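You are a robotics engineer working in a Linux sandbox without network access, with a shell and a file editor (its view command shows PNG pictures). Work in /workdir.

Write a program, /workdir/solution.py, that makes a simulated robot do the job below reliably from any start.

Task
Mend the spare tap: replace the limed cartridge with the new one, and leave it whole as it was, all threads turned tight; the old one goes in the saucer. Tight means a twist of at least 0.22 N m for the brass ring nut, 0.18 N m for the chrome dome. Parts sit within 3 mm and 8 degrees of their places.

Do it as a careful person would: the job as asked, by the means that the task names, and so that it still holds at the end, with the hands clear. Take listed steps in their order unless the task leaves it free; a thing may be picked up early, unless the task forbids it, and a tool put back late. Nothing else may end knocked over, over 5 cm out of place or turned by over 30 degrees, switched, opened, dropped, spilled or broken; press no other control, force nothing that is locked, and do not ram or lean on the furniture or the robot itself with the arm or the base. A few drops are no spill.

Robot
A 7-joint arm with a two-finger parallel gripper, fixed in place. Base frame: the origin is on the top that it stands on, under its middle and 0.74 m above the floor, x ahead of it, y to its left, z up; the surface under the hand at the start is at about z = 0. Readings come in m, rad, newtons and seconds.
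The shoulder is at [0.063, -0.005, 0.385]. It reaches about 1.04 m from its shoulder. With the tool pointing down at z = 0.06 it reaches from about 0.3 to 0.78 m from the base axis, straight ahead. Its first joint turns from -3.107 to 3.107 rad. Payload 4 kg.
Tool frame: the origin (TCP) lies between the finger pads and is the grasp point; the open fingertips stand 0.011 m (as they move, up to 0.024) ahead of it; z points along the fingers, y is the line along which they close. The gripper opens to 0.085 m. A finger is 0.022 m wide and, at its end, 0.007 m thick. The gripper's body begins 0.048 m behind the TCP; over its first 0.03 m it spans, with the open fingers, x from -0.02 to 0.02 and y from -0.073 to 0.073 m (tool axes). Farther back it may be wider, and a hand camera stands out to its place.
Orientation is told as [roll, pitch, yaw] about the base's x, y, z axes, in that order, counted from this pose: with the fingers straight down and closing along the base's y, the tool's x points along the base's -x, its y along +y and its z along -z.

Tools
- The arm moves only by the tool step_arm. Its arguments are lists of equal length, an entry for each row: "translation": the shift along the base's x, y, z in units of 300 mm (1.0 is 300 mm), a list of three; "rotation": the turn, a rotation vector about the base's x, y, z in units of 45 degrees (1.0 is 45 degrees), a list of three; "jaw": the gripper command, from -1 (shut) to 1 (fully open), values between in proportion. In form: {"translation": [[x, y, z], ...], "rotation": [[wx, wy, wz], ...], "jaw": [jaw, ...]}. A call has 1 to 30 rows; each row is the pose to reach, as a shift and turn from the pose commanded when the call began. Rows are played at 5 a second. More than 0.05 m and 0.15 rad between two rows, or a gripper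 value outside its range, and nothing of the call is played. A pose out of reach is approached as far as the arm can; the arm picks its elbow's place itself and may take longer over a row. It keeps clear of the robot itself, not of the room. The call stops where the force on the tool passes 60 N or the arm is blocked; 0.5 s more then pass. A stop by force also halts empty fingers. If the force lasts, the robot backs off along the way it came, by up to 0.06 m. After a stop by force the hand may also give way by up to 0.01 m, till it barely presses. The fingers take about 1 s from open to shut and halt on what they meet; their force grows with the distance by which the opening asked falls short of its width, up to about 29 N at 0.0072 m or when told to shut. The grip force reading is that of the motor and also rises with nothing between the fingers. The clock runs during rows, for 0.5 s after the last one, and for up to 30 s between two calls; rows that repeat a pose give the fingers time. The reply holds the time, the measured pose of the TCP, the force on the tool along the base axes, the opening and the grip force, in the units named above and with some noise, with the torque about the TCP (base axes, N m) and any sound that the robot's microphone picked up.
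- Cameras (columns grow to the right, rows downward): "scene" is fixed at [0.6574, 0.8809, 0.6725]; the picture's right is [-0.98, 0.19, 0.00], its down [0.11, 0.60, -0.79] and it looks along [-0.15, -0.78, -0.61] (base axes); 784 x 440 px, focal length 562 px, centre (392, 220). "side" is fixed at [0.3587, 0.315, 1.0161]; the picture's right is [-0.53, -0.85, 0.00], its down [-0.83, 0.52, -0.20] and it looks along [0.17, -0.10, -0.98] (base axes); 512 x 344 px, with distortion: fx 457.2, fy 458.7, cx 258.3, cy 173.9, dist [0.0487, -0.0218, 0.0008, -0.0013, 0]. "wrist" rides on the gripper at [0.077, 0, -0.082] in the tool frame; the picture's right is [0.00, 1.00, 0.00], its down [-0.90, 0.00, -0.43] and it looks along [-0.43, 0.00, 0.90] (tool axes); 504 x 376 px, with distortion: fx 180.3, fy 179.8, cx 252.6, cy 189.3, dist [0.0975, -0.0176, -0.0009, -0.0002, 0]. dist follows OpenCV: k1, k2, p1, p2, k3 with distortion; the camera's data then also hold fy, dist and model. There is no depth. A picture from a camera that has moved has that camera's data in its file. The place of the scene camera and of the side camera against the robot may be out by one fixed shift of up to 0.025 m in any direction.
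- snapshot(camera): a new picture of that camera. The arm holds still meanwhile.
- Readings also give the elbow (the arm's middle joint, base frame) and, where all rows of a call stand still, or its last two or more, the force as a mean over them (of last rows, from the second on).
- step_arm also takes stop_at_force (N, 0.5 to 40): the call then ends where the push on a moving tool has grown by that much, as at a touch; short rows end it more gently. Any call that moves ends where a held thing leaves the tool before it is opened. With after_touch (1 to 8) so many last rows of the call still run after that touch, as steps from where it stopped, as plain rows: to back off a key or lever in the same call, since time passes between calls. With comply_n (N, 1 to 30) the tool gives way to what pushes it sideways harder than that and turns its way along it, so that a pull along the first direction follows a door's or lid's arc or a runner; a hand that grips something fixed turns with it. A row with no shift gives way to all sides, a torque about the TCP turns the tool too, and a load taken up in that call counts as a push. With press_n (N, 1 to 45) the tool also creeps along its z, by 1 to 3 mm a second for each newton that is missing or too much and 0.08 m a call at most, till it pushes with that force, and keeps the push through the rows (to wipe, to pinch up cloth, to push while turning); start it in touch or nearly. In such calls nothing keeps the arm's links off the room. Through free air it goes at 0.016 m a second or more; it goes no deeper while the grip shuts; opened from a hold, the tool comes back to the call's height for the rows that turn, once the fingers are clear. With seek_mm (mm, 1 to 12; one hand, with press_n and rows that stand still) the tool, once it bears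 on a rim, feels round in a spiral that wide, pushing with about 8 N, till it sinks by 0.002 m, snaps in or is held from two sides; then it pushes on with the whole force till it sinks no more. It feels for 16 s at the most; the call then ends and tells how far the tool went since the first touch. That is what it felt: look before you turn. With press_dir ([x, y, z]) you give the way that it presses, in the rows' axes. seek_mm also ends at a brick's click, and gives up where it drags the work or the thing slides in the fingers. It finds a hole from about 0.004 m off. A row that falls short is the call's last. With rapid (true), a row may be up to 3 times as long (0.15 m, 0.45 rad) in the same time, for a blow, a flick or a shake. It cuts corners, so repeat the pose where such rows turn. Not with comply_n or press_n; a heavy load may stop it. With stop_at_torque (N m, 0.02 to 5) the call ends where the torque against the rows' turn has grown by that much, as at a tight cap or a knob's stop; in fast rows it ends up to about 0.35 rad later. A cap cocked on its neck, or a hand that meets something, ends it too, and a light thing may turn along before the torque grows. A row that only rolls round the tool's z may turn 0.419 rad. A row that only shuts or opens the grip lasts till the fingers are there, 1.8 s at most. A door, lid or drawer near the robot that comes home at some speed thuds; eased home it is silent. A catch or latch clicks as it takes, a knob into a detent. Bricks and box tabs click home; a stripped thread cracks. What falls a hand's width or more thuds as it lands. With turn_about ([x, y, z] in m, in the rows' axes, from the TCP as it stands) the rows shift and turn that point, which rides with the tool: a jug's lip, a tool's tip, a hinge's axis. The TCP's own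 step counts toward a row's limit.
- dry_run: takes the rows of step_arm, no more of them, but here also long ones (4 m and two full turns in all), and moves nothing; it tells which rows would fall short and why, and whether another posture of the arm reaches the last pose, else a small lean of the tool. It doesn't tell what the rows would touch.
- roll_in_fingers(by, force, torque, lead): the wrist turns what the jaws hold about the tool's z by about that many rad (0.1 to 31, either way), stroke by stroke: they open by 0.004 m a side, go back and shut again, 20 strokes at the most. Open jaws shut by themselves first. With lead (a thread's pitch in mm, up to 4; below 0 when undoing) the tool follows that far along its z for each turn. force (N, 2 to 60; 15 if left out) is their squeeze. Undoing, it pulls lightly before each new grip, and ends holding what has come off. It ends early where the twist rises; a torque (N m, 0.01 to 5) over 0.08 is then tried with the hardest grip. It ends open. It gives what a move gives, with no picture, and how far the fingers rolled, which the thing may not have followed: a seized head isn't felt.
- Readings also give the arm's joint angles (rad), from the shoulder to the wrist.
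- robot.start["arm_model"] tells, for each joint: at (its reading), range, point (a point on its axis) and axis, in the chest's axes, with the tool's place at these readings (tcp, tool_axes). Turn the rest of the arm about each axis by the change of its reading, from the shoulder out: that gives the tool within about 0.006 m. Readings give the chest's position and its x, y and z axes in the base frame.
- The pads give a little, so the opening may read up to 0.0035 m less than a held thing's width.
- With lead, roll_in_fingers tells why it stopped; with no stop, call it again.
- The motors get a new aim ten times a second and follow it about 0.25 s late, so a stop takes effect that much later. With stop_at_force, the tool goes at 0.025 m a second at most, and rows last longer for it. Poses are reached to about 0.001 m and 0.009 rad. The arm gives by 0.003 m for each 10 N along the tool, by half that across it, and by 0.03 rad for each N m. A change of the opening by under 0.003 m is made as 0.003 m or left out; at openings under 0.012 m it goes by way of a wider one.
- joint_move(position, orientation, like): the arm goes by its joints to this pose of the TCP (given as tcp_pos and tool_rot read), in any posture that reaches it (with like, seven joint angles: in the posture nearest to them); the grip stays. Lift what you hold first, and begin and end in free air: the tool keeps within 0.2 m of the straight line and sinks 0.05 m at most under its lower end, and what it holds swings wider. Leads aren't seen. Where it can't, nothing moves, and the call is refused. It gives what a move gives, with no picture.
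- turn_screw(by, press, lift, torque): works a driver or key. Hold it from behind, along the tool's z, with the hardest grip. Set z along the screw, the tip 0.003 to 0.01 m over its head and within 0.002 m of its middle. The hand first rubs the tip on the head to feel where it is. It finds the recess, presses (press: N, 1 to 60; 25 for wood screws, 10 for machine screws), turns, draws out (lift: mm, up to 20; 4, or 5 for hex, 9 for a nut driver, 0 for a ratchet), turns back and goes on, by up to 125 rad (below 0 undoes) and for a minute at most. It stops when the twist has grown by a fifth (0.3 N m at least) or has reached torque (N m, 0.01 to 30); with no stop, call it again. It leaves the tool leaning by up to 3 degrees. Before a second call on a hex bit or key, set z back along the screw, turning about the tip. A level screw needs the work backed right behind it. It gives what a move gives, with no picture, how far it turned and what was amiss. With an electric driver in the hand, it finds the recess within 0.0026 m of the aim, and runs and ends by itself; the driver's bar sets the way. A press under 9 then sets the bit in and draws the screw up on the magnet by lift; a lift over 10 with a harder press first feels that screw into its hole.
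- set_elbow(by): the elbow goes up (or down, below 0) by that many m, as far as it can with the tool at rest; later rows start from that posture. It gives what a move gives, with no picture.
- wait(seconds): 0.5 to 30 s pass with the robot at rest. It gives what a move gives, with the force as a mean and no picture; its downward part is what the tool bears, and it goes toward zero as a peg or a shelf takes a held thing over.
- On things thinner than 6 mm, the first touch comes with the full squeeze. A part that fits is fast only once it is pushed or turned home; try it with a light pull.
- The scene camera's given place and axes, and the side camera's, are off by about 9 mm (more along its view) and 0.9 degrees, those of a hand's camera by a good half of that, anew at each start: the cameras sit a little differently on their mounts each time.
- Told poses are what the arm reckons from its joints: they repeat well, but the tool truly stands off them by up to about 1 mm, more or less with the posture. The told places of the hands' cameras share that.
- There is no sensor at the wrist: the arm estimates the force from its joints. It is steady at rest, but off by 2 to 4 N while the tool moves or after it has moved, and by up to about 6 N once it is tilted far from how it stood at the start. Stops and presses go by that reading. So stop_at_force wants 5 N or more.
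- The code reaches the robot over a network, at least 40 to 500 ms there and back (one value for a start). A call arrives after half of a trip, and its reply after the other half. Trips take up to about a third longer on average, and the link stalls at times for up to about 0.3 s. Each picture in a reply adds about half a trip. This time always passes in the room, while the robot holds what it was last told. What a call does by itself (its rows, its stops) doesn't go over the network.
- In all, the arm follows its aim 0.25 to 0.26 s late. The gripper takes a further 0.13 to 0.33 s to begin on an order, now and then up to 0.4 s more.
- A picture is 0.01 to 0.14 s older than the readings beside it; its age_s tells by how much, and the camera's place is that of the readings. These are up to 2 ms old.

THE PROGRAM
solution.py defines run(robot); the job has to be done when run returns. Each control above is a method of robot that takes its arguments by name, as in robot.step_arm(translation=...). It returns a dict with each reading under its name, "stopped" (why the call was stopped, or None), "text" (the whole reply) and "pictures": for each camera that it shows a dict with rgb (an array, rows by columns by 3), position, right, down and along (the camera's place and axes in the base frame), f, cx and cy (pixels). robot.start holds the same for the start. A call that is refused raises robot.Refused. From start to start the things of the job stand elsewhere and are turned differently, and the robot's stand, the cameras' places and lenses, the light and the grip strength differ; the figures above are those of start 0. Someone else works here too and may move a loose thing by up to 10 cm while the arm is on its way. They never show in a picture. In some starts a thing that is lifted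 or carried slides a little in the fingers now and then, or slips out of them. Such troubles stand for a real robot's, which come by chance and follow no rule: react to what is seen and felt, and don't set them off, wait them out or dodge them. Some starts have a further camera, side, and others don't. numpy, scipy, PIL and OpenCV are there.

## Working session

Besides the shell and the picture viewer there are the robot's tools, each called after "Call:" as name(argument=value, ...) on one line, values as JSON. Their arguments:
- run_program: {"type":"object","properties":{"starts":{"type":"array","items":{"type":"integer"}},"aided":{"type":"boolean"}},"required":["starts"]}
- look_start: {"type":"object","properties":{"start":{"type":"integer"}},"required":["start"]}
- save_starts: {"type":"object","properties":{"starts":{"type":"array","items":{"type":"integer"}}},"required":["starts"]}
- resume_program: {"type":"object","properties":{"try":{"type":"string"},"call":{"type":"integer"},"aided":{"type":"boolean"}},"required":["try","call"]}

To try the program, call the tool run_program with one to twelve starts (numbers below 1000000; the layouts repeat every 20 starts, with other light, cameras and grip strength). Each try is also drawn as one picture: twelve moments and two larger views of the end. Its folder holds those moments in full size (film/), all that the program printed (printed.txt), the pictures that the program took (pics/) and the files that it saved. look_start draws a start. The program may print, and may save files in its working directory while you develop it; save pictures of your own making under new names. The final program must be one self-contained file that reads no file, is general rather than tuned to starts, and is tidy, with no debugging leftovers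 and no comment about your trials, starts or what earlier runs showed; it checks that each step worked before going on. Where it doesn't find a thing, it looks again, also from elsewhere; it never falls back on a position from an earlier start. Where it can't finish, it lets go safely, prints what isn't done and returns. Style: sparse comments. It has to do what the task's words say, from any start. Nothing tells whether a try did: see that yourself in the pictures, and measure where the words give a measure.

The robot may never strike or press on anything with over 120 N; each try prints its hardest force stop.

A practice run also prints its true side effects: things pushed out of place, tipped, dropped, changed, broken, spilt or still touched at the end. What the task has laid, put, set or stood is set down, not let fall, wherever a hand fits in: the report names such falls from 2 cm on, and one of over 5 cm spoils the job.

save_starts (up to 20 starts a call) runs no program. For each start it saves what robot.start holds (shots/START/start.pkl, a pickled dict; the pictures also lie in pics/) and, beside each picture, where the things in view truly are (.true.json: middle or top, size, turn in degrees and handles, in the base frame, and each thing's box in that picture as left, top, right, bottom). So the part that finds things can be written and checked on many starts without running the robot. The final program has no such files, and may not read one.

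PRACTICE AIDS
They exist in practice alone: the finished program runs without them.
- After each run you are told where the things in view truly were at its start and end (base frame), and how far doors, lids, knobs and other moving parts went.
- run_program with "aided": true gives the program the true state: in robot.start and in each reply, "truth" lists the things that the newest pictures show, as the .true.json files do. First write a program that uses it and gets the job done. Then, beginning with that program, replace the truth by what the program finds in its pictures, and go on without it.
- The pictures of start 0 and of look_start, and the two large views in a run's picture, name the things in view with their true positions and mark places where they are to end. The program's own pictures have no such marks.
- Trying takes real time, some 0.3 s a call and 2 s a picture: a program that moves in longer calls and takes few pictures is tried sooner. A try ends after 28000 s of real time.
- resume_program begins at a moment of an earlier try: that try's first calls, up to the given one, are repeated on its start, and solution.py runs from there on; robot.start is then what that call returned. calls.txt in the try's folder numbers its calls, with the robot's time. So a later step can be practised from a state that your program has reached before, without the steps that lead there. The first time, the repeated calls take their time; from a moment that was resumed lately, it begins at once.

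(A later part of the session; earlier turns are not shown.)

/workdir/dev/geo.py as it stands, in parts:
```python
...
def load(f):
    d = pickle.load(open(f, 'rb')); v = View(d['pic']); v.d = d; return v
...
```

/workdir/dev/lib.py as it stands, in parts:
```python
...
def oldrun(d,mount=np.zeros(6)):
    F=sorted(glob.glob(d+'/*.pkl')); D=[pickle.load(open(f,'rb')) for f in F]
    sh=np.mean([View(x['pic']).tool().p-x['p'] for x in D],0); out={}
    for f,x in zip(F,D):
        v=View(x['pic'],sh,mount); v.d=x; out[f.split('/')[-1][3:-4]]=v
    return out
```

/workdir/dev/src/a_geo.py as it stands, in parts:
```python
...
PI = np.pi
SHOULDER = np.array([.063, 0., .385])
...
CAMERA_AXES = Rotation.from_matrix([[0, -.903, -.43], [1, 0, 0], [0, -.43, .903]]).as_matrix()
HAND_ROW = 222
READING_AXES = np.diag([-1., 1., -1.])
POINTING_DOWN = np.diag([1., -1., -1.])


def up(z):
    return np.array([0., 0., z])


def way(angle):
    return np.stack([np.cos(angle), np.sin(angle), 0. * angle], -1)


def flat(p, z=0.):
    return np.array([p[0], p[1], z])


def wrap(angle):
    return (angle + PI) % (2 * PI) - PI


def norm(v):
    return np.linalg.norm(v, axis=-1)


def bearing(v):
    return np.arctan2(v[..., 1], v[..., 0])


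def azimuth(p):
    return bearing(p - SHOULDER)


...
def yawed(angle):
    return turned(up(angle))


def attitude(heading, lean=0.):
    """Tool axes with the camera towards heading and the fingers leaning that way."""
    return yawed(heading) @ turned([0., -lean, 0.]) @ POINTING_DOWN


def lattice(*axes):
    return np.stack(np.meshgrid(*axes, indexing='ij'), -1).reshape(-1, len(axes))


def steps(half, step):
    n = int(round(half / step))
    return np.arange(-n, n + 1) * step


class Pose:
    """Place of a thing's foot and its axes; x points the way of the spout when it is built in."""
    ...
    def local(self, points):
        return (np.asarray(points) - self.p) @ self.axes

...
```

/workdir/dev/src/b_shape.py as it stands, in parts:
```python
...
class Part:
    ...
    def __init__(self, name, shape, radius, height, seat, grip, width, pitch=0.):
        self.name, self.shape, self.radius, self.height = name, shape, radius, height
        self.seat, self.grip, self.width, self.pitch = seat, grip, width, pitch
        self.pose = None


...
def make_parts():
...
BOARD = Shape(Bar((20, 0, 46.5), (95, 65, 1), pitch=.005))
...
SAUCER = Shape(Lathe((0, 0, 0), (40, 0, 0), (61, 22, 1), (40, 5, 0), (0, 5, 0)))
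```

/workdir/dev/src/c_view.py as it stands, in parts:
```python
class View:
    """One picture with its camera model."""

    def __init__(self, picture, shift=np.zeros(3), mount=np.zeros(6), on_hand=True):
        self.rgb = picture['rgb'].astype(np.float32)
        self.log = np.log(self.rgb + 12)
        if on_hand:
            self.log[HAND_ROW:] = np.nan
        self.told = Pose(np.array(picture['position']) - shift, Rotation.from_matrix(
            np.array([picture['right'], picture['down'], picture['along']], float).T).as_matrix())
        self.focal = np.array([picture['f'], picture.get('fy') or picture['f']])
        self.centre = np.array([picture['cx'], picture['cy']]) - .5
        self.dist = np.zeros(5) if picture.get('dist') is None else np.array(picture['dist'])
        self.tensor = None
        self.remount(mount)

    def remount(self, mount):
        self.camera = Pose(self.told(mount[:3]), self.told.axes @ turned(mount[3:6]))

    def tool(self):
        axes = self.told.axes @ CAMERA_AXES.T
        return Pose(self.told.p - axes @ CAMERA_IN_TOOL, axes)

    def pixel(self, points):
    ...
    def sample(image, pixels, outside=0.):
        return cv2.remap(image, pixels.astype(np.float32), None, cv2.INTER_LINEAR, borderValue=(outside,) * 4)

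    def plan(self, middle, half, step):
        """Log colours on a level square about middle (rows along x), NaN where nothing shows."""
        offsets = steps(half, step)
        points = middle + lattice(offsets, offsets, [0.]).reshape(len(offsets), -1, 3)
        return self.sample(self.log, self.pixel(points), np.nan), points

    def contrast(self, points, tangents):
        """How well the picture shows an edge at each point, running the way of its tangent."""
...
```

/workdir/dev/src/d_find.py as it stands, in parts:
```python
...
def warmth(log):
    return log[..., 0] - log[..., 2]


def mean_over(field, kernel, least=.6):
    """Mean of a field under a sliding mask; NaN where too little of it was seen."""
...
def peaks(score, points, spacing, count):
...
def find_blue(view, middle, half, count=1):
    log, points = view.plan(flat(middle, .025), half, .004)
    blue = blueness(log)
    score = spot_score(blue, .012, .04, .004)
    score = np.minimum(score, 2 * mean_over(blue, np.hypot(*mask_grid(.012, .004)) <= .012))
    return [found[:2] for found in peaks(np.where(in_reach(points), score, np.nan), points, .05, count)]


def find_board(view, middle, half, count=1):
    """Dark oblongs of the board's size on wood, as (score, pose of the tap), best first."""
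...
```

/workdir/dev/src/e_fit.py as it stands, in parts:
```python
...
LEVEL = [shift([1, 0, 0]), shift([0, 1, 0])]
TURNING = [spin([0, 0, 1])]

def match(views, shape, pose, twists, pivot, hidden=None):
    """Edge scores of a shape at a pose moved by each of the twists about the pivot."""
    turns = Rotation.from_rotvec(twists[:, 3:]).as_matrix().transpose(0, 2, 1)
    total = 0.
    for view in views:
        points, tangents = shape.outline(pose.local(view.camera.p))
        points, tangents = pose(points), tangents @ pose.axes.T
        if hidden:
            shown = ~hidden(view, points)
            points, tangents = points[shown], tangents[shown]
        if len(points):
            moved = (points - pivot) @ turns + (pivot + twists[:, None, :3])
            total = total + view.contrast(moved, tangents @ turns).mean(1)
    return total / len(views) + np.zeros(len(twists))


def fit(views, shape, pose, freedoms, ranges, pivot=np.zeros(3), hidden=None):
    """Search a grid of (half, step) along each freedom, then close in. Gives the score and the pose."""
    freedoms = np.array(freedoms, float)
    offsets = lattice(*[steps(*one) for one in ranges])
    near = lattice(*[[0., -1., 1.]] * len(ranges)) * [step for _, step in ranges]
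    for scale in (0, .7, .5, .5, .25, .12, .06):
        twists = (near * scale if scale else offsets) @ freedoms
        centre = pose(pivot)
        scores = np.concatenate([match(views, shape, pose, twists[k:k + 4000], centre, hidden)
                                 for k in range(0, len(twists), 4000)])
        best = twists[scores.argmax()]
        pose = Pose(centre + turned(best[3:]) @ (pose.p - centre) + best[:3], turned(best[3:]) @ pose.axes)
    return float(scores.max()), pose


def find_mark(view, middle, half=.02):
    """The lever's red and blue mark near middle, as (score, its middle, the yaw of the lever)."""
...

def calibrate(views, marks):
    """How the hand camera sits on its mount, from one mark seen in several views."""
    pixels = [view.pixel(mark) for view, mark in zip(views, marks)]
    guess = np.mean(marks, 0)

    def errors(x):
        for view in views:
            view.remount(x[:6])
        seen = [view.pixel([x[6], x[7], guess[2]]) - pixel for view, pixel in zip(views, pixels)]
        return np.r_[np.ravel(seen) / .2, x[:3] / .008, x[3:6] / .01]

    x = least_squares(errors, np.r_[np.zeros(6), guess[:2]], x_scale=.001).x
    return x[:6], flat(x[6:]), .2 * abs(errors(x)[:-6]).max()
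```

View /tmp/a.png

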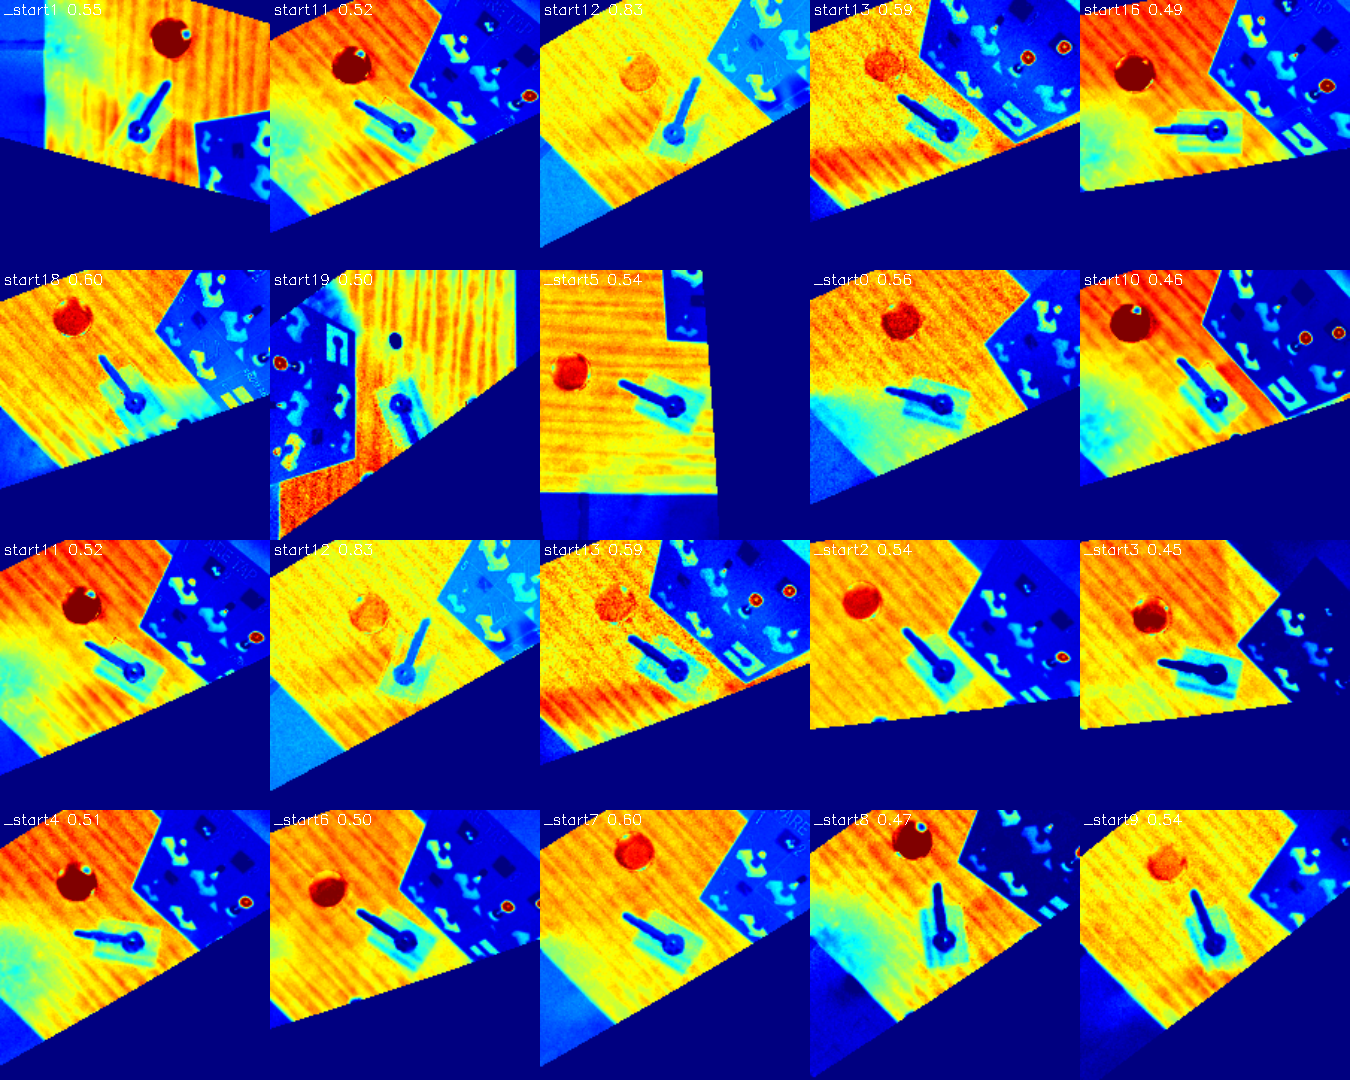

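```bash
cd /workdir && df -h . | tail -1 && ls runs/008_start8/pics | head -4 && cat runs/008_start8/pics/$(ls runs/008_start8/pics | grep json | sed -n 5p) | head -c 900; echo; python3 - <<'E'
exec(open('dev/lib.py').read())
V=oldrun('runs/008_start8')
S=np.array([View(v.d['pic']).tool().p-v.d['p'] for v in V.values()])*1000
print(S.mean(0),S.std(0),np.median(S,0))
s=pickle.load(open('shots/8/start.pkl','rb')); print(s.keys())
print((View(s['pictures']['wrist']).tool().p-s['tcp_pos'])*1000)
E
cat runs/009_start6/printed.txt | grep -v turn | cut -c1-150 | head -30
```

```text
/dev/vda        252G  2.1G   80G   3% /
000_scene.json
000_scene.png
000_side.json
000_side.png
{"position": [0.5275, 0.3167, 0.3819], "right": [0.5616, -0.8274, 0.0036], "down": [-0.7481, -0.5059, 0.4295], "along": [-0.3535, -0.2439, -0.9031], "f": 180.3, "cx": 252.6, "cy": 189.3, "fy": 179.8, "dist": [0.0975, -0.0176, -0.0009, -0.0002, 0], "model": "radial", "age_s": 0.03}
[-0.96 -1.03  0.19] [0.2  0.19 0.21] [-0.97 -1.01  0.18]
dict_keys(['stopped', 'text', 'time', 'tcp_pos', 'tool_rot', 'contact_force', 'torque', 'finger_gap', 'gripper_force', 'joint angles', 'elbow', 'chest position', 'chest axes', 'pictures', 'arm_model'])
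[-0.67 -1.22 -0.07]
open t 66.8 p [0.5128 0.1527 0.1447] F [-0.09, 1.24, 1.21] Tz 0.08 gap 0.0743 q7 -2.42  
shut t 69.3 p [0.5125 0.1529 0.1448] F [-0.94, 1.44, 2.19] Tz 0.09 gap 0.0536 q7 -2.42  
      [('spare ta', [0.539, 0.192, 0.067], -124.0), ('chrome d', [0.513, 0.153, 0.138], 174.0)]
pull t 84.2 p [0.5126 0.153  0.1456] F [1.12, 4.29, -2.69] Tz 0.04 gap 0.0536 q7 1.75  
pull t 85.7 p [0.5126 0.153  0.1457] F [1.64, 4.62, -4.75] Tz 0.06 gap 0.0536 q7 1.75  
open t 95.2 p [0.513  0.1527 0.1455] F [-0.27, -0.05, 1.22] Tz 0.14 gap 0.0747 q7 -1.66  
shut t 97.6 p [0.5127 0.1532 0.146 ] F [-0.8, 0.01, 0.34] Tz 0.08 gap 0.0541 q7 -1.66  
      [('spare ta', [0.539, 0.192, 0.067], -124.0), ('chrome d', [0.513, 0.153, 0.14], 113.0)]
pull t 112.6 p [0.5125 0.1531 0.1471] F [-0.1, 4.31, -0.63] Tz 0.07 gap 0.0541 q7 2.78  
pull t 114.0 p [0.5125 0.1531 0.1471] F [0.49, 4.55, -2.52] Tz 0.08 gap 0.0541 q7 2.78  
open t 124.0 p [0.5123 0.1523 0.147 ] F [0.88, 0.58, 0.7] Tz 0.13 gap 0.0752 q7 -1.59  
shut t 126.5 p [0.5121 0.1527 0.1472] F [-0.2, 0.06, 1.06] Tz 0.0 gap 0.0536 q7 -1.60  
      [('spare ta', [0.539, 0.192, 0.067], -124.0), ('chrome d', [0.513, 0.152, 0.14], 51.0)]
pull t 141.4 p [0.512  0.1529 0.1481] F [-1.36, 5.23, -1.15] Tz 0.14 gap 0.0536 q7 2.96  
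pull t 142.8 p [0.5125 0.1528 0.1496] F [-1.19, 1.87, 1.13] Tz 0.02 gap 0.0536 q7 2.93  
open t 152.8 p [0.5125 0.1522 0.1478] F [-0.04, 0.53, -0.02] Tz 0.04 gap 0.0747 q7 -1.57  
shut t 155.3 p [0.5125 0.1524 0.148 ] F [-0.34, 1.51, 0.33] Tz 0.03 gap 0.0531 q7 -1.57  
      [('spare ta', [0.539, 0.192, 0.067], -124.0), ('chrome d', [0.513, 0.152, 0.141], -11.0)]
pull t 170.2 p [0.512  0.153  0.1493] F [-0.01, 3.41, -0.07] Tz 0.1 gap 0.0531 q7 3.04  
pull t 171.7 p [0.5123 0.1526 0.1501] F [-1.04, 2.65, -0.22] Tz -0.05 gap 0.0531 q7 3.02  
```

```bash
cd /workdir && python3 - <<'E'
import re
p='dev/src/c_view.py'; s=open(p).read()
s=s.replace("""        self.log = np.log(self.rgb + 12)
        if on_hand:
            self.log[HAND_ROW:] = np.nan
""","""        self.log = np.log(self.rgb + 12)
        self.log[rows:] = np.nan
""").replace("mount=np.zeros(6), on_hand=True):","mount=np.zeros(6), rows=HAND_ROW):").replace('"""One picture with its camera model."""','"""One picture with its camera model; colours count only in the first rows, above the fingers."""')
open(p,'w').write(s)
p='dev/src/e_fit.py'; s=open(p).read()
s=s[:s.index('def calibrate')]+'''def calibrate(views, marks):
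    """How the hand camera sits on its mount, from one mark seen in several views.

    Gives the mount, the place under the mark and each view's error in pixels.
    """
    pixels = [view.pixel(mark) for view, mark in zip(views, marks)]
    guess = np.median(marks, 0)

    def errors(x):
        for view in views:
            view.remount(x[:6])
        seen = [view.pixel([x[6], x[7], guess[2]]) - pixel for view, pixel in zip(views, pixels)]
        return np.r_[np.ravel(seen) / .3, x[:3] / .012, x[3:6] / .015]

    x = least_squares(errors, np.r_[np.zeros(6), guess[:2]], x_scale=.001, loss='soft_l1').x
    return x[:6], flat(x[6:]), .3 * norm(errors(x)[:-6].reshape(-1, 2))


'''
s=s.replace(", hidden=None","").replace(", hidden)",")").replace("""        if hidden:
            shown = ~hidden(view, points)
            points, tangents = points[shown], tangents[shown]
        if len(points):
            moved = (points - pivot) @ turns + (pivot + twists[:, None, :3])
            total = total + view.contrast(moved, tangents @ turns).mean(1)
    return total / len(views) + np.zeros(len(twists))
""","""        moved = (points - pivot) @ turns + (pivot + twists[:, None, :3])
        total = total + view.contrast(moved, tangents @ turns).mean(1)
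    return total / len(views)
""")
open(p,'w').write(s)
E
cat > dev/src/f_arm.py <<'E'
class Trouble(Exception):
    """A step did not work."""


def within_reach(p, heading, lean=0.):
    wrist = p - WRIST_TO_TCP * attitude(heading, lean)[:, 2]
    return .28 < norm(wrist - SHOULDER) < .71


class Arm:
    """Moves the tool by place, heading and lean, and keeps the last readings."""

    def __init__(self, robot):
        self.robot = robot
        self.opening, self.lean = WIDE_OPEN, 0.
        self.mount, self.camera_shifts = np.zeros(6), []
        self.read(robot.start)

    def read(self, reply):
        self.reply = reply
        axes = Rotation.from_euler('xyz', reply['tool_rot']).as_matrix() @ READING_AXES
        self.tool = self.aim = Pose(reply['tcp_pos'], axes)
        self.gap = reply['finger_gap']

    @property
    def height(self):
        return self.tool.p[2]

    @property
    def heading(self):
        return bearing(self.aim.axes[:, 1]) + PI / 2

    @property
    def wrist(self):
        """The heading counted from the arm's own direction, with the turns that the last joint has made."""
        joint = self.reply['joint angles'][6]
        return joint + wrap(self.heading - azimuth(self.aim.p) - joint)

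    def straighten(self):
        """Take the elbow-up posture, in which the wrist turns equally far both ways."""
        p, heading = self.aim.p, azimuth(self.aim.p)
        orientation = Rotation.from_matrix(attitude(heading) @ READING_AXES).as_euler('xyz')
        try:
            self.read(self.robot.joint_move(position=p.tolist(), orientation=orientation.tolist(),
                                            like=[float(heading), .4, 0., 1.4, 0., 1.3, 0.]))
        except self.robot.Refused:
            print('keeping the present posture')

    def play(self, rows, **stops):
        """Gives False where the call was cut short."""
        turns = [Rotation.from_matrix(row.axes @ self.aim.axes.T).as_rotvec() for row in rows]
        self.read(self.robot.step_arm(
            translation=[((row.p - self.aim.p) / .3).tolist() for row in rows],
            rotation=[(turn / (PI / 4)).tolist() for turn in turns],
            jaw=[float(2 * self.opening / WIDE_OPEN - 1)] * len(rows), **stops))
        for sign in ('left the tool', 'out of reach', 'passed its limit', 'blocked'):
            if sign in self.reply['text']:
                raise Trouble(f'the move was stopped ({sign})')
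        if self.reply['stopped']:
            return False
        self.aim = rows[-1]
        return True

    def go(self, p=None, heading=None, lean=None, turn=0., step=.04, swing=.13, rest=1, **stops):
        start, facing, leaning = self.aim.p, self.heading, self.lean
        p = start if p is None else p
        self.lean = leaning if lean is None else lean
        if heading is not None:
            turn = wrap(heading - facing)
            wrist = self.wrist + turn - wrap(azimuth(p) - azimuth(start))
            turn -= 2 * PI * np.sign(wrist) * (abs(wrist) > WRIST_RANGE)
        count = int(max(norm(p - start) / step, np.hypot(turn, self.lean - leaning) / swing)) + 1
        rows = [Pose(start + share * (p - start),
                     attitude(facing + share * turn, leaning + share * (self.lean - leaning)))
                for share in np.r_[np.arange(1, count + 1) / count, np.ones(rest)]]
        calls = int(max(len(rows) / 28, abs(turn) / 2.5)) + 1
        return all(self.play(list(some), **stops) for some in np.array_split(rows, calls))

    def roll(self, turn):
        self.go()
        self.go(turn=turn, swing=.36)

    def go_exactly(self, p, heading=None, lean=None):
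        self.go(p, heading, lean, rest=2)
        for _ in range(2):
            error = flat(p - self.tool.p)
            if norm(error) > .0004:
                self.go(self.aim.p + error)

    def rise(self, z, slowly=0.):
        if slowly:
            self.go(self.aim.p + up(slowly), step=.0015, rest=0)
        if z > self.aim.p[2] + .001:
            self.go(flat(self.aim.p, z))

    def travel(self, p, heading, lean=0.):
        """Go over everything that stands on the table, then down to p."""
        z = max(TRAVEL, p[2])
        self.rise(z)
        self.go(flat(p, z), heading, lean)
        if p[2] < z:
            self.go(p)

    def lower(self, z, force=6.):
        """Go down to z or to a touch, and tell the height; a touch counts once it is felt twice."""
        goal = flat(self.aim.p, z)
        for _ in range(4):
            before = self.height
            if self.go(goal, stop_at_force=force) or before - self.height < .001:
                break
        return self.height

    def set_fingers(self, opening):
        self.opening = min(opening, WIDE_OPEN)
        self.play([self.aim] * 3)

    def roll_in_fingers(self, **how):
        self.read(self.robot.roll_in_fingers(**how))
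        self.opening = min(self.gap, WIDE_OPEN)

    def look(self, rows=HAND_ROW):
        picture = self.robot.snapshot(camera='wrist')['pictures']['wrist']
        self.camera_shifts.append(View(picture).tool().p - self.tool.p)
        return View(picture, np.median(self.camera_shifts, 0), self.mount, rows)


E
cat > dev/src/g_bench.py <<'E'
HAND = np.array([[.077, 0, -.082, .035], [0, .055, -.06, .025], [0, -.055, -.06, .025],
                 [0, .04, -.005, .018], [0, -.04, -.005, .018]])
TAP_POSTS = np.array([[0, .03, .19], [.05, .02, .19], [.085, .02, .19], [.12, .02, .135], [.155, .02, .135],
                      [-.015, .088, .05], [.055, .088, .05]])
HANDLE_POSTS = np.array([[.04, .01, .03], [.065, .01, .03], [.088, .01, .032]])
SAUCER_POSTS = np.array([[0, .062, .022]])


class Bench:
    """What stands where: the tap, the saucer, the parts, and the bare wood round them."""
    CELL = .005
    HALF = .5

    def __init__(self, views, tap, saucer, parts):
        self.tap, self.saucer, self.parts = tap, saucer, parts
        self.middle = tap.p
        plans = [view.plan(self.middle, self.HALF, self.CELL) for view in views]
        points = plans[0][1]
        warm = np.nan_to_num([mean_over(warmth(log), np.ones((3, 3))) for log, _ in plans], nan=-1.).max(0)
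        wood = warm > .6 * np.median(warm[abs(norm(points - tap.p) - .2) < .06].clip(.2))
        for centre, radius, _ in self.posts():
            wood |= norm(points - centre) < radius + .02
        wood = cv2.morphologyEx(wood.astype(np.uint8), cv2.MORPH_CLOSE, np.ones((3, 3), np.uint8))
        self.bare = cv2.distanceTransform(wood, cv2.DIST_L2, 5) * self.CELL

    def posts(self, without=None):
        """The known things as upright cylinders: (middle, radius, height)."""
        things = [(self.tap, TAP_POSTS), (self.saucer, SAUCER_POSTS)]
        for part in self.parts:
            if part.pose and part is not without:
                things.append((part.pose, [[0, part.radius, part.pose.p[2] + part.height]]))
                if part.name == 'lever':
                    things.append((part.pose, HANDLE_POSTS))
        return [(flat(pose([x, 0, 0])), radius, height) for pose, posts in things for x, radius, height in posts]

    def room(self, points, without=None):
        """How far each point is from the nearest thing; whatever isn't wood counts as a wall."""
        cells = np.round((points - self.middle + self.HALF)[..., :2] / self.CELL).astype(int)
        cells = cells.clip(0, len(self.bare) - 1)
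        room = self.bare[cells[..., 0], cells[..., 1]]
        for centre, radius, height in self.posts(without):
            beside = norm((points - centre)[..., :2]) - radius
            above = points[..., 2] - height
            room = np.minimum(room, np.hypot(beside, above.clip(0)) * (beside > 0) + above.clip(0) * (beside <= 0))
        return room

    def ease(self, p, heading, lean=0., without=None):
        """Higher for a tool pose that leaves the hand more room and turns the wrist less."""
        wrist = abs(wrap(heading - azimuth(p)))
        room = self.room(Pose(p, attitude(heading, lean))(HAND[:, :3]), without) - HAND[:, 3]
        return (room.clip(None, .03).mean() + min(room.min(), .03) - .002 * wrist - (wrist > 2.8)
                - (not within_reach(p, heading, lean)) - (not within_reach(flat(p, TRAVEL), heading, lean)))

    def parking(self, part):
        """A free place near the tap, with the heading from which the hand serves it best."""
        points = self.tap.p + lattice(steps(.4, .01), steps(.4, .01), [0.])
        score = self.room(points, part).clip(None, .085) - .05 * norm(points - self.tap.p)
        score[abs(norm((points - SHOULDER)[:, :2]) - .49) > .15] = np.nan
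        options = []
        for merit, p, _ in peaks(score, points, .025, 12):
            for heading in azimuth(p) + steps(2.4, .4):
                handle = self.room(p + np.outer(HANDLE_POSTS[:, 0], way(heading)), part).min()
                options.append((merit + self.ease(p + up(part.grip), heading, without=part)
                                + min(handle, .07) * (part.name == 'lever'), p, heading))
        _, p, heading = max(options, key=lambda option: option[0])
        if self.room(p, part) < .045:
            raise Trouble(f'there is no room for the {part.name}')
        return p, heading


E
python3 - <<'E'
p='/workdir/dev/src/a_geo.py'; s=open(p).read()
s=s.replace("HAND_ROW = 222\n","HAND_ROW = 222\nWRIST_TO_TCP, WRIST_RANGE, WIDE_OPEN = .31, 3.2, .085\nTRAVEL, LOOKOUT = .235, .43\n")
open(p,'w').write(s)
E
```

```text
(no output)
```

```bash
cd /workdir && python3 - <<'E'
p='dev/src/g_bench.py'; s=open(p).read()
s=s.replace("""            above = points[..., 2] - height
            room = np.minimum(room, np.hypot(beside, above.clip(0)) * (beside > 0) + above.clip(0) * (beside <= 0))
""","""            room = np.minimum(room, np.hypot(beside.clip(0), (points[..., 2] - height).clip(0)))
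""")
open(p,'w').write(s)
p='dev/src/f_arm.py'; s=open(p).read()
a=s.index("    def go_exactly"); b=s.index("    def rise")
s=s[:a]+'''    def centre_over(self, p, tip=np.zeros(3)):
        """Take out the last millimetre, till the point tip of the tool stands over p."""
        for _ in range(3):
            error = flat(p - self.tool(tip))
            if norm(error) < .0004:
                break
            self.go(self.aim.p + error)

'''+s[b:]
s=s.replace('''        z = max(TRAVEL, p[2])
''','''        near = norm(flat(p - self.aim.p)) < .09 and abs(wrap(heading - self.heading)) < .5
        z = max(self.aim.p[2] if near else TRAVEL, p[2])
''').replace("if p[2] < z:","if p[2] < z - .0001:")
open(p,'w').write(s)
p='dev/src/b_shape.py'; s=open(p).read()
s=s.replace("        self.pose = None\n","        self.pose, self.in_tap = None, name != 'new cartridge'\n")
open(p,'w').write(s)
p='dev/src/e_fit.py'; s=open(p).read()
s=s.replace('''def calibrate(''','''def find_key(view, pose):
    """The quarter turn of a cartridge's pose that puts its key where the white rib shows."""
    patch = lattice([-.0196, -.0188], [-.001, 0., .001], [.03])
    poses = [Pose(pose.p, pose.axes @ yawed(k * PI / 2)) for k in range(4)]
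    return max(poses, key=lambda one: view.sample(view.log, view.pixel(one(patch))[None])[..., 1:].mean())


def calibrate(''')
open(p,'w').write(s)
E
cat > dev/src/h_eyes.py <<'E'
def best(found):
    return max(found, key=lambda one: one[0])


def lookout(p, z=LOOKOUT):
    """The place nearest to p from which the hand can look down with any heading."""
    return flat(SHOULDER, z) + np.clip(norm(flat(p - SHOULDER)), .33, .56) * way(azimuth(p))


class Eyes:
    """Finds the things with the hand camera and keeps the bench up to date."""

    def __init__(self, arm, parts):
        self.arm, self.parts = arm, parts
        self.bench = self.board = self.tap_on_board = None

    def look_round(self, p, z=LOOKOUT):
        p = lookout(p, z)
        for turn in (0., 2.1, -2.1):
            self.arm.travel(p, azimuth(p) + turn)
            yield self.arm.look()

    def sweep(self, p, z):
        """Pictures from over a place, then from ever more places round the tap."""
        yield from self.look_round(p, z)
        for offset in way(np.arange(6) * PI / 3) * .2:
            if self.bench.bare_at(lookout(self.bench.tap.p + offset)) > .03:
                yield from self.look_round(self.bench.tap.p + offset, max(z, .32))

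    def look_down_on(self, p, heading, z):
        self.arm.travel(flat(p, z) - .07 * way(heading), heading)
        return self.arm.look()

    def likely_places(self):
        """Where to look for the tap: between saucer and cartridge as the fixed cameras show them, then elsewhere."""
        views = [View(picture, rows=len(picture['rgb']))
                 for name, picture in self.arm.robot.start['pictures'].items() if name != 'wrist']
        saucer = best(find_saucer(view, SHOULDER, 1.) for view in views)
        cartridge = best(find_blue(view, SHOULDER, 1.)[0] for view in views)
        places = [p for (score, p), least in ((saucer, .3), (cartridge, .62)) if score > least]
        return [np.mean(places, 0)] * (len(places) == 2) + places + [self.arm.aim.p]

    @staticmethod
    def board_in(views, middle, half):
        guesses = sorted((found for view in views for found in find_board(view, middle, half, 2)), key=lambda one: -one[0])
        return best(fit(views, BOARD, pose, LEVEL + TURNING, [(.021, .003), (.021, .003), (.12, .03)])
                    for _, pose in guesses[:4])

    def survey(self):
        self.arm.rise(LOOKOUT)
        for place in self.likely_places():
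            self.arm.go(lookout(place))
            self.arm.straighten()
            views = list(self.look_round(place))
            score, board = self.board_in(views, self.arm.aim.p, .45)
            if score < .3:
                continue
            if norm(flat(board.p - self.arm.aim.p)) > .15:
                views += self.look_round(board.p)
            tap = self.calibrate_on(board)
            if tap:
                break
        else:
            raise Trouble('the tap was not found')
        for view in views:
            view.remount(self.arm.mount)
        saucer = best(find_saucer(view, tap.p, .55) for view in views)
        cartridge = best(find_blue(view, tap.p, .45)[0] for view in views)
        self.parts[-1].pose = Pose(flat(cartridge[1]))
        self.bench = Bench(views, tap, Pose(flat(saucer[1])), self.parts)
        _, self.board = self.fit_board(tap)
        self.bench.tap = Pose(tap.p, self.board.yaw)
        self.tap_on_board = self.board.local(tap.p)

    def calibrate_on(self, tap):
        """Watch the lever's mark from all round: that gives the camera's true mount and the axis of the tap."""
        height = self.parts[0].seat + MARK_HEIGHT
        mark, facing = flat(tap.p, height), azimuth(tap.p)
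        views, marks = [], []
        for turn, back, z in ((0, .04, .31), (0, .07, .235), (0, 0, .22), (2.1, 0, .22), (2.1, .07, .235),
                              (-2.1, .04, .29), (-2.1, .07, .235), (-2.1, 0, .22)):
            self.arm.travel(flat(mark, z) - back * way(facing + turn), facing + turn)
            view = self.arm.look(rows=HAND_ROW + 40)
            score, middle, _ = find_mark(view, mark)
            if score > .02:
                views.append(view)
                marks.append(middle)
                mark = np.mean(marks, 0)
            elif len(marks) == 0 and z < .3:
                return None
        mount, axis, errors = calibrate(views, marks)
        if (errors < .7).sum() < 6:
            return None
        self.arm.mount = mount
        return Pose(axis, tap.yaw)

    def fit_board(self, guess):
        view = self.look_down_on(guess.p, azimuth(guess.p), TRAVEL + .005)
        return fit([view], BOARD, guess, LEVEL + TURNING, [(.012, .002), (.012, .002), (.08, .02)])

    def find_tap(self):
        """Follow the tap by its board, which is always seen from the same side."""
        guess = self.board
        for _ in range(4):
            score, board = self.fit_board(guess)
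            if score > .6 and norm(board.p - guess.p) < .004:
                self.board = board
                self.bench.tap = Pose(board(self.tap_on_board), board.yaw)
                return self.bench.tap
            guess = board if score > .6 else self.board_in(list(self.look_round(guess.p)), guess.p, .25)[1]
        raise Trouble('the tap was not found again')

    def find_saucer(self):
        for view in self.sweep(self.bench.saucer.p, .3):
            score, p = find_saucer(view, self.bench.saucer.p, .3)
            if score > .3:
                self.bench.saucer = fit([view], SAUCER, Pose(flat(p)), LEVEL, [(.012, .002)] * 2)[1]
                return self.bench.saucer
        raise Trouble('the saucer was not found')

    def best_heading(self, part, p, headings):
        """The heading with most room for the hand, both to look down on a part and to take it."""
        return max(headings, key=lambda heading: (
            self.bench.ease(flat(p, p[2] + part.grip), heading, without=part)
            + self.bench.ease(flat(p, p[2] + part.height + .04) - .07 * way(heading), heading, without=part)))

    def inspect(self, part, guess):
        """Look closely at a part that should stand upright at the guess."""
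        for _ in range(3):
            headings = guess.yaw + steps(.4, .2) if part.name == 'lever' else azimuth(guess.p) + steps(2.6, .2)
            view = self.look_down_on(guess.p, self.best_heading(part, guess.p, headings), guess.p[2] + part.height + .04)
            ranges = [(.018, .0015)] * 2
            if part.pitch:
                score, pose = fit([view], part.shape, guess, LEVEL, ranges)
            else:
                ranges.append((.15, .03) if part.name == 'lever' else (PI / 4, .1))
                score, pose = fit([view], part.shape, guess, LEVEL + TURNING, ranges)
                pose = pose if part.name == 'lever' else find_key(view, pose)
            if score < .5:
                return False
            if norm(pose.p - guess.p) < .008:
                part.pose = pose
                return True
            guess = pose
        return False

    def spot(self, view, part):
        if 'cartridge' in part.name:
            return [Pose(flat(p)) for score, p in find_blue(view, part.pose.p, .3, 2) if score > .5]
        return [fit([view], part.shape, part.pose, LEVEL, [(.13, .002)] * 2)[1]]

    def find(self, part):
        if self.inspect(part, part.pose):
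            return
        for view in self.sweep(part.pose.p, .26):
            if any(self.inspect(part, guess) for guess in self.spot(view, part)):
                return
        raise Trouble(f'the {part.name} was not found')


E
cat > dev/src/i_job.py <<'E'
class Job:
    def __init__(self, robot):
        self.arm = Arm(robot)
        self.lever, self.dome, self.nut, self.old, self.new = self.parts = make_parts()
        self.eyes = Eyes(self.arm, self.parts)
        self.held = self.foot = self.twist = None

    @property
    def bench(self):
        return self.eyes.bench

    def grasp(self, part, heading, lean=0.):
        arm = self.arm
        p = part.pose.p + up(part.grip)
        if lean:
            p += up(.024 * np.cos(lean) + .011 * np.sin(lean) - .024)
            p -= max(.024 * np.sin(lean) - .011 * np.cos(lean), 0) * way(heading)
        arm.opening = min(part.width + .025, WIDE_OPEN)
        arm.travel(p + up(.038), heading, lean)
        arm.centre_over(p)
        if arm.lower(p[2]) > p[2] + .003:
            raise Trouble(f'the fingers met something over the {part.name}')
        arm.centre_over(p)
        tool = arm.tool
        arm.set_fingers(0.)
        if abs(arm.gap - part.width) > .0025:
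            raise Trouble(f'the fingers did not close on the {part.name}')
        self.held, self.foot = part, tool.local(part.pose.p) * [1, 0, 1]
        self.twist = wrap(heading - part.pose.yaw)

    def lift(self):
        part = self.held
        self.arm.rise(TRAVEL, slowly=.009)
        part.in_tap = False
        self.check_hold()

    def check_hold(self):
        if abs(self.arm.gap - self.held.width) > .0025:
            raise Trouble(f'the {self.held.name} has left the fingers')

    def release(self):
        part, arm = self.held, self.arm
        part.pose = Pose(flat(arm.tool(self.foot)), arm.heading - self.twist)
        self.held = None
        arm.set_fingers(part.width + .025)
        arm.rise(arm.height + .04, slowly=.003)

    def bring(self, p, heading, above):
        """Hold the foot of the part that high over p; gives the height of the tool with the foot at p."""
        arm = self.arm
        goal = p - attitude(heading, arm.lean) @ self.foot
        arm.travel(goal + up(above), heading, arm.lean)
        arm.centre_over(p, self.foot)
        self.check_hold()
        return goal[2]

    def set_down(self, p, heading):
        z = self.bring(p, heading, .03)
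        self.arm.lower(z - .008)
        self.release()

    def park(self):
        part = self.held
        p, heading = self.bench.parking(part)
        self.set_down(p, heading)
        self.eyes.find(part)

    def holds_fast(self):
        """Try the held part with a light pull."""
        arm = self.arm
        start = arm.tool.p
        arm.go(flat(arm.aim.p, start[2] + .004), step=.0015, rest=2)
        fast = arm.height - start[2] < .002
        if fast:
            arm.go(flat(arm.aim.p, start[2]))
        return fast

    def unscrew(self, part):
        arm = self.arm
        for _ in range(8):
            arm.set_fingers(part.width + .018)
            arm.roll(-2.6 - arm.wrist)
            arm.centre_over(self.bench.tap.p)
            arm.set_fingers(0.)
            arm.go(flat(arm.aim.p, arm.height + .0015))
            arm.roll(5.2)
            self.check_hold()
            arm.go(flat(arm.aim.p, arm.height))
            if not self.holds_fast():
                return
        raise Trouble(f'the {part.name} does not come off')

    def heading_at_tap(self, headings, part, lean=0.):
        return max(headings, key=lambda heading: self.bench.ease(
            self.bench.tap.p + up(part.seat + part.grip), heading, lean, part))

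    def take(self, part, lean=0.):
        """Get a part into the hand, from the tap or from wherever it stands."""
        if part.in_tap:
            tap = self.eyes.find_tap()
            part.pose = Pose(tap.p + up(part.seat), tap.yaw)
        else:
            self.eyes.find(part)
        tap, pose = self.bench.tap, part.pose
        if part is self.lever:
            twists = steps(.4, .2)
        else:
            twists = steps(PI, .2) if part.pitch else np.arange(4) * PI / 2
        twist = max(twists, key=lambda twist: (
            self.bench.ease(pose.p + up(part.grip), pose.yaw + twist, lean, part)
            - .02 * abs(twist) * (part is self.lever)
            - (abs(wrap(tap.yaw + twist - azimuth(tap.p))) > 2.8 and not part.pitch)))
        self.grasp(part, pose.yaw + twist, lean)
        if part.in_tap and part.pitch:
            self.unscrew(part)
        self.lift()

    def take_off(self, part):
        self.take(part)
        self.park()

    def discard(self, part):
        saucer = self.eyes.find_saucer().p
        heading = azimuth(saucer)
        leans = [lean for lean in (0., .3, .55, .8, 1.)
                 if all(within_reach(saucer + up(z), heading, lean) for z in (.07, TRAVEL))]
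        self.take(part, (leans + [1.])[0])
        self.set_down(saucer + up(.005), heading)

    def insert(self, part):
        arm, tap = self.arm, self.eyes.find_tap()
        heading = self.heading_at_tap(steps(PI, .2), part) if part.pitch else tap.yaw + self.twist
        ring = [radius * way(heading + angle) for radius in (.0016, .003) for angle in np.arange(6) * PI / 3]
        turns = [0.] if part.pitch else [0., .05, -.05]
        for offset in [np.zeros(3)] + ring:
            for turn in turns:
                z = self.bring(tap.p + offset + up(part.seat), heading + turn, .04)
                if arm.lower(z - .001) < z + .008:
                    return z
                arm.rise(z + .04, slowly=.004)
        raise Trouble(f'the {part.name} does not go on')

    def tighten(self, part):
        arm = self.arm
        for _ in range(4):
            arm.roll_in_fingers(by=25, force=30, lead=part.pitch * 1000, torque=.3)
            if arm.reply['stopped']:
                break
        arm.set_fingers(part.width + .018)
        arm.roll(1. - arm.wrist)
        arm.centre_over(self.bench.tap.p)
        arm.set_fingers(0.)
        arm.go(turn=-.35, swing=.02, stop_at_torque=.5)

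    def put_on(self, part):
        self.take(part)
        z = self.insert(part)
        if part.pitch:
            self.tighten(part)
        if part is self.lever:
            self.arm.go(flat(self.arm.aim.p, z - .008), stop_at_force=20)
        self.release()
        part.pose, part.in_tap = None, True

    def recover(self):
        if self.held and abs(self.arm.gap - self.held.width) < .004:
            self.lift()
            self.park()
        self.held = None
        self.arm.set_fingers(self.arm.gap + .025)
        self.arm.rise(TRAVEL, slowly=.003)

    def run(self):
        plan = [('find the tap', self.eyes.survey, ())]
        plan += [(f'take off the {part.name}', self.take_off, (part,)) for part in (self.lever, self.dome, self.nut)]
        plan += [('put the old cartridge in the saucer', self.discard, (self.old,))]
        plan += [(f'fit the {part.name}', self.put_on, (part,)) for part in (self.new, self.nut, self.dome, self.lever)]
        for index, (name, step, arguments) in enumerate(plan):
            for attempt in range(3):
                try:
                    step(*arguments)
                    break
                except Trouble as trouble:
                    print(f'{name}: {trouble}')
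                    self.recover()
            else:
                print('Not done:', '; '.join(name for name, _, _ in plan[index:]))
                return
        self.arm.rise(.33)
        print('Done.')


def run(robot):
    Job(robot).run()
E
python3 - <<'E'
p='/workdir/dev/src/g_bench.py'; s=open(p).read()
s=s.replace('''    def room(self, points, without=None):
        """How far each point is from the nearest thing; whatever isn't wood counts as a wall."""
        cells = np.round((points - self.middle + self.HALF)[..., :2] / self.CELL).astype(int)
        cells = cells.clip(0, len(self.bare) - 1)
        room = self.bare[cells[..., 0], cells[..., 1]]
''','''    def bare_at(self, points):
        cells = np.round((points - self.middle + self.HALF)[..., :2] / self.CELL).astype(int)
        cells = cells.clip(0, len(self.bare) - 1)
        return self.bare[cells[..., 0], cells[..., 1]]

    def room(self, points, without=None):
        """How far each point is from the nearest thing; whatever isn't wood counts as a wall."""
        room = self.bare_at(points)
''')
open(p,'w').write(s)
E
cat > dev/debug.py <<'E'

# ---------------- debug wrapper (not part of the final program) ----------------
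import pickle, traceback, time, builtins
np.set_printoptions(precision=4, suppress=True, linewidth=250)
LOG = open('log.txt', 'w'); META = []; TRUTH = {}; DEPTH = [0]; JOB = [None]; NPIC = [0]; STACK = []
TN = {'lever': 'chrome lever', 'dome': 'chrome dome', 'nut': 'brass ring nut', 'old cartridge': 'limed cartridge', 'new cartridge': 'new cartridge'}
def log(*a): builtins.print(' ' * len(STACK), *a, file=LOG, flush=True)
def print(*a): builtins.print(*a); log('PRINT', *a)
def fmt(x):
    if isinstance(x, Pose): return 'P(%.4f %.4f %.4f y%.1f t%.0f)' % (*x.p, np.degrees(x.yaw), np.degrees(x.tilt))
    if isinstance(x, Part): return x.name
    if isinstance(x, (float, np.floating)): return '%.4f' % x
    if isinstance(x, (tuple, list)): return '(' + ' '.join(fmt(y) for y in x[:6]) + ')'
    if isinstance(x, np.ndarray): return str(x) if x.size < 12 else 'arr'
    if isinstance(x, (View, Shape, Job, Eyes, Arm, Bench)): return ''
    return str(x)[:40]
class Proxy:
    def __init__(s, robot): s.r = robot; s.start = robot.start; s.Refused = robot.Refused; s.last = {}; s.note(robot.start); s.t = 0; s.n = 0
    def note(s, o):
        for t in o.get('truth') or []:
            TRUTH[t['name']] = t
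            v = (t.get('centre', t.get('top')), t.get('yaw'), t.get('tilt')); l = s.last.get(t['name'])
            held = JOB[0] and JOB[0].held and TN[JOB[0].held.name] == t['name']
            if not l or norm(np.subtract(v[0], l[0])) > .0019 or abs(wrap(np.radians((v[1] or 0) - (l[1] or 0)))) > .03 or abs((v[2] or 0) - (l[2] or 0)) > 1:
                log('TRUTH', 'held' if held else '', t['name'], v); s.last[t['name']] = v
    def __getattr__(s, name):
        def call(**kw):
            o = getattr(s.r, name)(**kw); s.n += 1
            s.note(o)
            if name == 'snapshot':
                j = JOB[0]; a = j.arm; NPIC[0] += 1; pic = o['pictures'][kw['camera']]
                META.append(dict(n=NPIC[0], stack=list(STACK), pic={k: v for k, v in pic.items() if k != 'rgb'}, png=cv2.imencode('.png', pic['rgb'])[1], p=a.tool.p, R=a.tool.axes, gap=a.gap, mount=a.mount, shift=np.median(a.camera_shifts, 0) if a.camera_shifts else np.zeros(3),
                                 held=j.held and j.held.name, foot=j.foot, twist=j.twist, truth=dict(TRUTH), seen=[t['name'] for t in o.get('truth') or []]))
                log('pic', NPIC[0])
            else:
                skip = ('time', 'tcp_pos', 'tool_rot', 'contact_force', 'torque:', 'finger_gap', 'gripper_force', 'joint', 'elbow', 'chest', 'mean force')
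                ex = ' // '.join(l for l in o['text'].split('\n') if not l.startswith(skip)); s.t = o['time']
                log('.', s.n, name, {k: v for k, v in kw.items() if k not in ('translation', 'rotation', 'jaw', 'position', 'orientation', 'like')} or '', 't', o['time'], o['tcp_pos'], 'F', o['contact_force'], 'Tz', o['torque'][2], 'gap', o['finger_gap'], 'q7', o['joint angles'][6], ex[:200])
            return o
        return call
def trace(owner, name):
    f = owner[name] if isinstance(owner, dict) else getattr(owner, name)
    def g(*a, **k):
        label = name + ' ' + ' '.join(x.name for x in a if isinstance(x, Part))
        if not isinstance(owner, dict): log('>', name, fmt(a))
        STACK.append(label.strip()); t0 = time.process_time()
        try: r = f(*a, **k)
        finally: STACK.pop()
        if r is not None: log('<', name, fmt(r), 'cpu %.1f' % (time.process_time() - t0))
        return r
    if isinstance(owner, dict): owner[name] = g
    else: setattr(owner, name, g)
for n in ('fit', 'find_mark', 'calibrate', 'find_key', 'find_saucer', 'find_blue'):
    if n in globals(): trace(globals(), n)
for n, f in list(vars(Eyes).items()):
    if callable(f) and not isinstance(f, staticmethod) and n not in ('__init__', 'look_round', 'sweep', 'look_down_on', 'best_heading'): trace(Eyes, n)
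for n, f in list(vars(Job).items()):
    if callable(f) and not isinstance(f, staticmethod) and n not in ('__init__', 'run', 'heading_at_tap'): trace(Job, n)
trace(Bench, 'parking')
HOOKS = []
def after(owner, name, hook):
    f = getattr(owner, name)
    def g(self, *a, **k):
        r = f(self, *a, **k); hook(self, *a); return r
    setattr(owner, name, g)
def before(owner, name, hook):
    f = getattr(owner, name)
    def g(self, *a, **k):
        hook(self, *a); return f(self, *a, **k)
    setattr(owner, name, g)
def extra_look(tag):
    def hook(self, *a):
        STACK.append(tag); JOB[0].arm.look(); STACK.pop()
    return hook
def run(robot):
    proxy = Proxy(robot); job = JOB[0] = Job(proxy)
    try: job.run()
    except Exception: print(traceback.format_exc()[-700:])
    finally:
        builtins.print('t', proxy.t, 'calls', proxy.n, 'pics', NPIC[0])
        b = job.eyes.bench
        pickle.dump(dict(meta=META, bare=b and b.bare, middle=b and b.middle), open('meta.pkl', 'wb'))
E
cat > dev/hooks.py <<'E'
after(Job, 'grasp', extra_look('held0'))
after(Job, 'lift', extra_look('held1'))
after(Job, 'bring', extra_look('held2'))
before(Job, 'recover', extra_look('recover'))
after(Job, 'put_on', extra_look('done'))
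E
cat > dev/build.sh <<'E'
#!/bin/sh
cd /workdir
if [ "$1" = clean ]; then cat dev/src/*.py > solution.py; else cat dev/src/*.py dev/debug.py dev/hooks.py > solution.py; fi
python3 -m py_compile solution.py && wc -l solution.py
E
chmod +x dev/build.sh; dev/build.sh
```

```text
1075 solution.py
```

Call:
run_program(starts=[8,5,19], aided=true)

```text
start 8: the program ran to its end; ended at 1042 s after 681 calls; force stops 0; side effects: none; picture: runs/020_start8/film.png
truly, at the start (base frame, m): spare tap body middle [0.536, 0.298, 0.067], turned -171.0 degrees; new cartridge middle [0.432, 0.084, 0.033], turned -134.0 degrees; chrome dome middle [0.49, 0.291, 0.137], turned -171.0 degrees; chrome lever middle [0.526, 0.296, 0.173], turned -171.0 degrees; scrap top [0.818, 0.402, 0.005], turned -160.0 degrees
truly, at the end (base frame, m): spare tap body middle [0.536, 0.297, 0.067], turned -171.0 degrees; new cartridge middle [0.489, 0.29, 0.139], turned -169.0 degrees; chrome dome middle [0.489, 0.29, 0.137], turned -135.0 degrees; chrome lever middle [0.526, 0.296, 0.174], turned -170.0 degrees; limed cartridge middle [0.818, 0.4, 0.038], turned -152.0 degrees; scrap top [0.818, 0.402, 0.005], turned -160.0 degrees; spare tap leaflet middle [0.713, 0.024, 0.133], turned -126.0 degrees
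fit the new cartridge: the move was stopped (left the tool)
fit the nut: the nut does not go on
fit the dome: the dome does not go on
Done.
t 1042.4 calls 681 pics 103

start 5: the program ran to its end; ended at 710 s after 384 calls; force stops 0; side effects: none; picture: runs/020_start5/film.png
truly, at the start (base frame, m): spare tap body middle [0.05, 0.497, 0.067], turned -113.0 degrees; new cartridge middle [0.131, 0.251, 0.033], turned -73.0 degrees; chrome dome middle [0.032, 0.454, 0.137], turned -113.0 degrees; chrome lever middle [0.046, 0.488, 0.173], turned -113.0 degrees; scrap top [0.139, 0.793, 0.005], turned -55.0 degrees; spare tap leaflet middle [0.334, 0.27, 0.133], turned -93.0 degrees
truly, at the end (base frame, m): spare tap body middle [0.05, 0.497, 0.067], turned -113.0 degrees; new cartridge middle [0.031, 0.453, 0.139], turned -113.0 degrees; chrome dome middle [0.032, 0.454, 0.137], turned -80.0 degrees; chrome lever middle [0.046, 0.488, 0.174], turned -113.0 degrees; limed cartridge middle [0.135, 0.792, 0.038], turned -95.0 degrees; scrap top [0.139, 0.793, 0.005], turned -55.0 degrees; spare tap leaflet middle [0.334, 0.27, 0.133], turned -93.0 degrees
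Done.
t 710.1 calls 384 pics 57

start 19: the program ran to its end; ended at 707 s after 381 calls; force stops 0; side effects: none; picture: runs/020_start19/film.png
truly, at the start (base frame, m): spare tap body middle [0.388, 0.257, 0.067], turned 21.0 degrees; new cartridge middle [0.645, 0.297, 0.033], turned 7.0 degrees; chrome dome middle [0.431, 0.274, 0.137], turned 21.0 degrees; chrome lever middle [0.397, 0.261, 0.173], turned 21.0 degrees; scrap top [0.105, 0.341, 0.005], turned 27.0 degrees
truly, at the end (base frame, m): spare tap body middle [0.388, 0.258, 0.067], turned 21.0 degrees; new cartridge middle [0.433, 0.275, 0.139], turned 21.0 degrees; chrome dome middle [0.431, 0.275, 0.137], turned 42.0 degrees; chrome lever middle [0.398, 0.261, 0.173], turned 22.0 degrees; limed cartridge middle [0.102, 0.342, 0.038], turned 84.0 degrees; scrap top [0.105, 0.341, 0.005], turned 27.0 degrees; spare tap leaflet middle [0.47, 0.53, 0.133], turned 0.0 degrees
Done.
t 706.8 calls 381 pics 56
```

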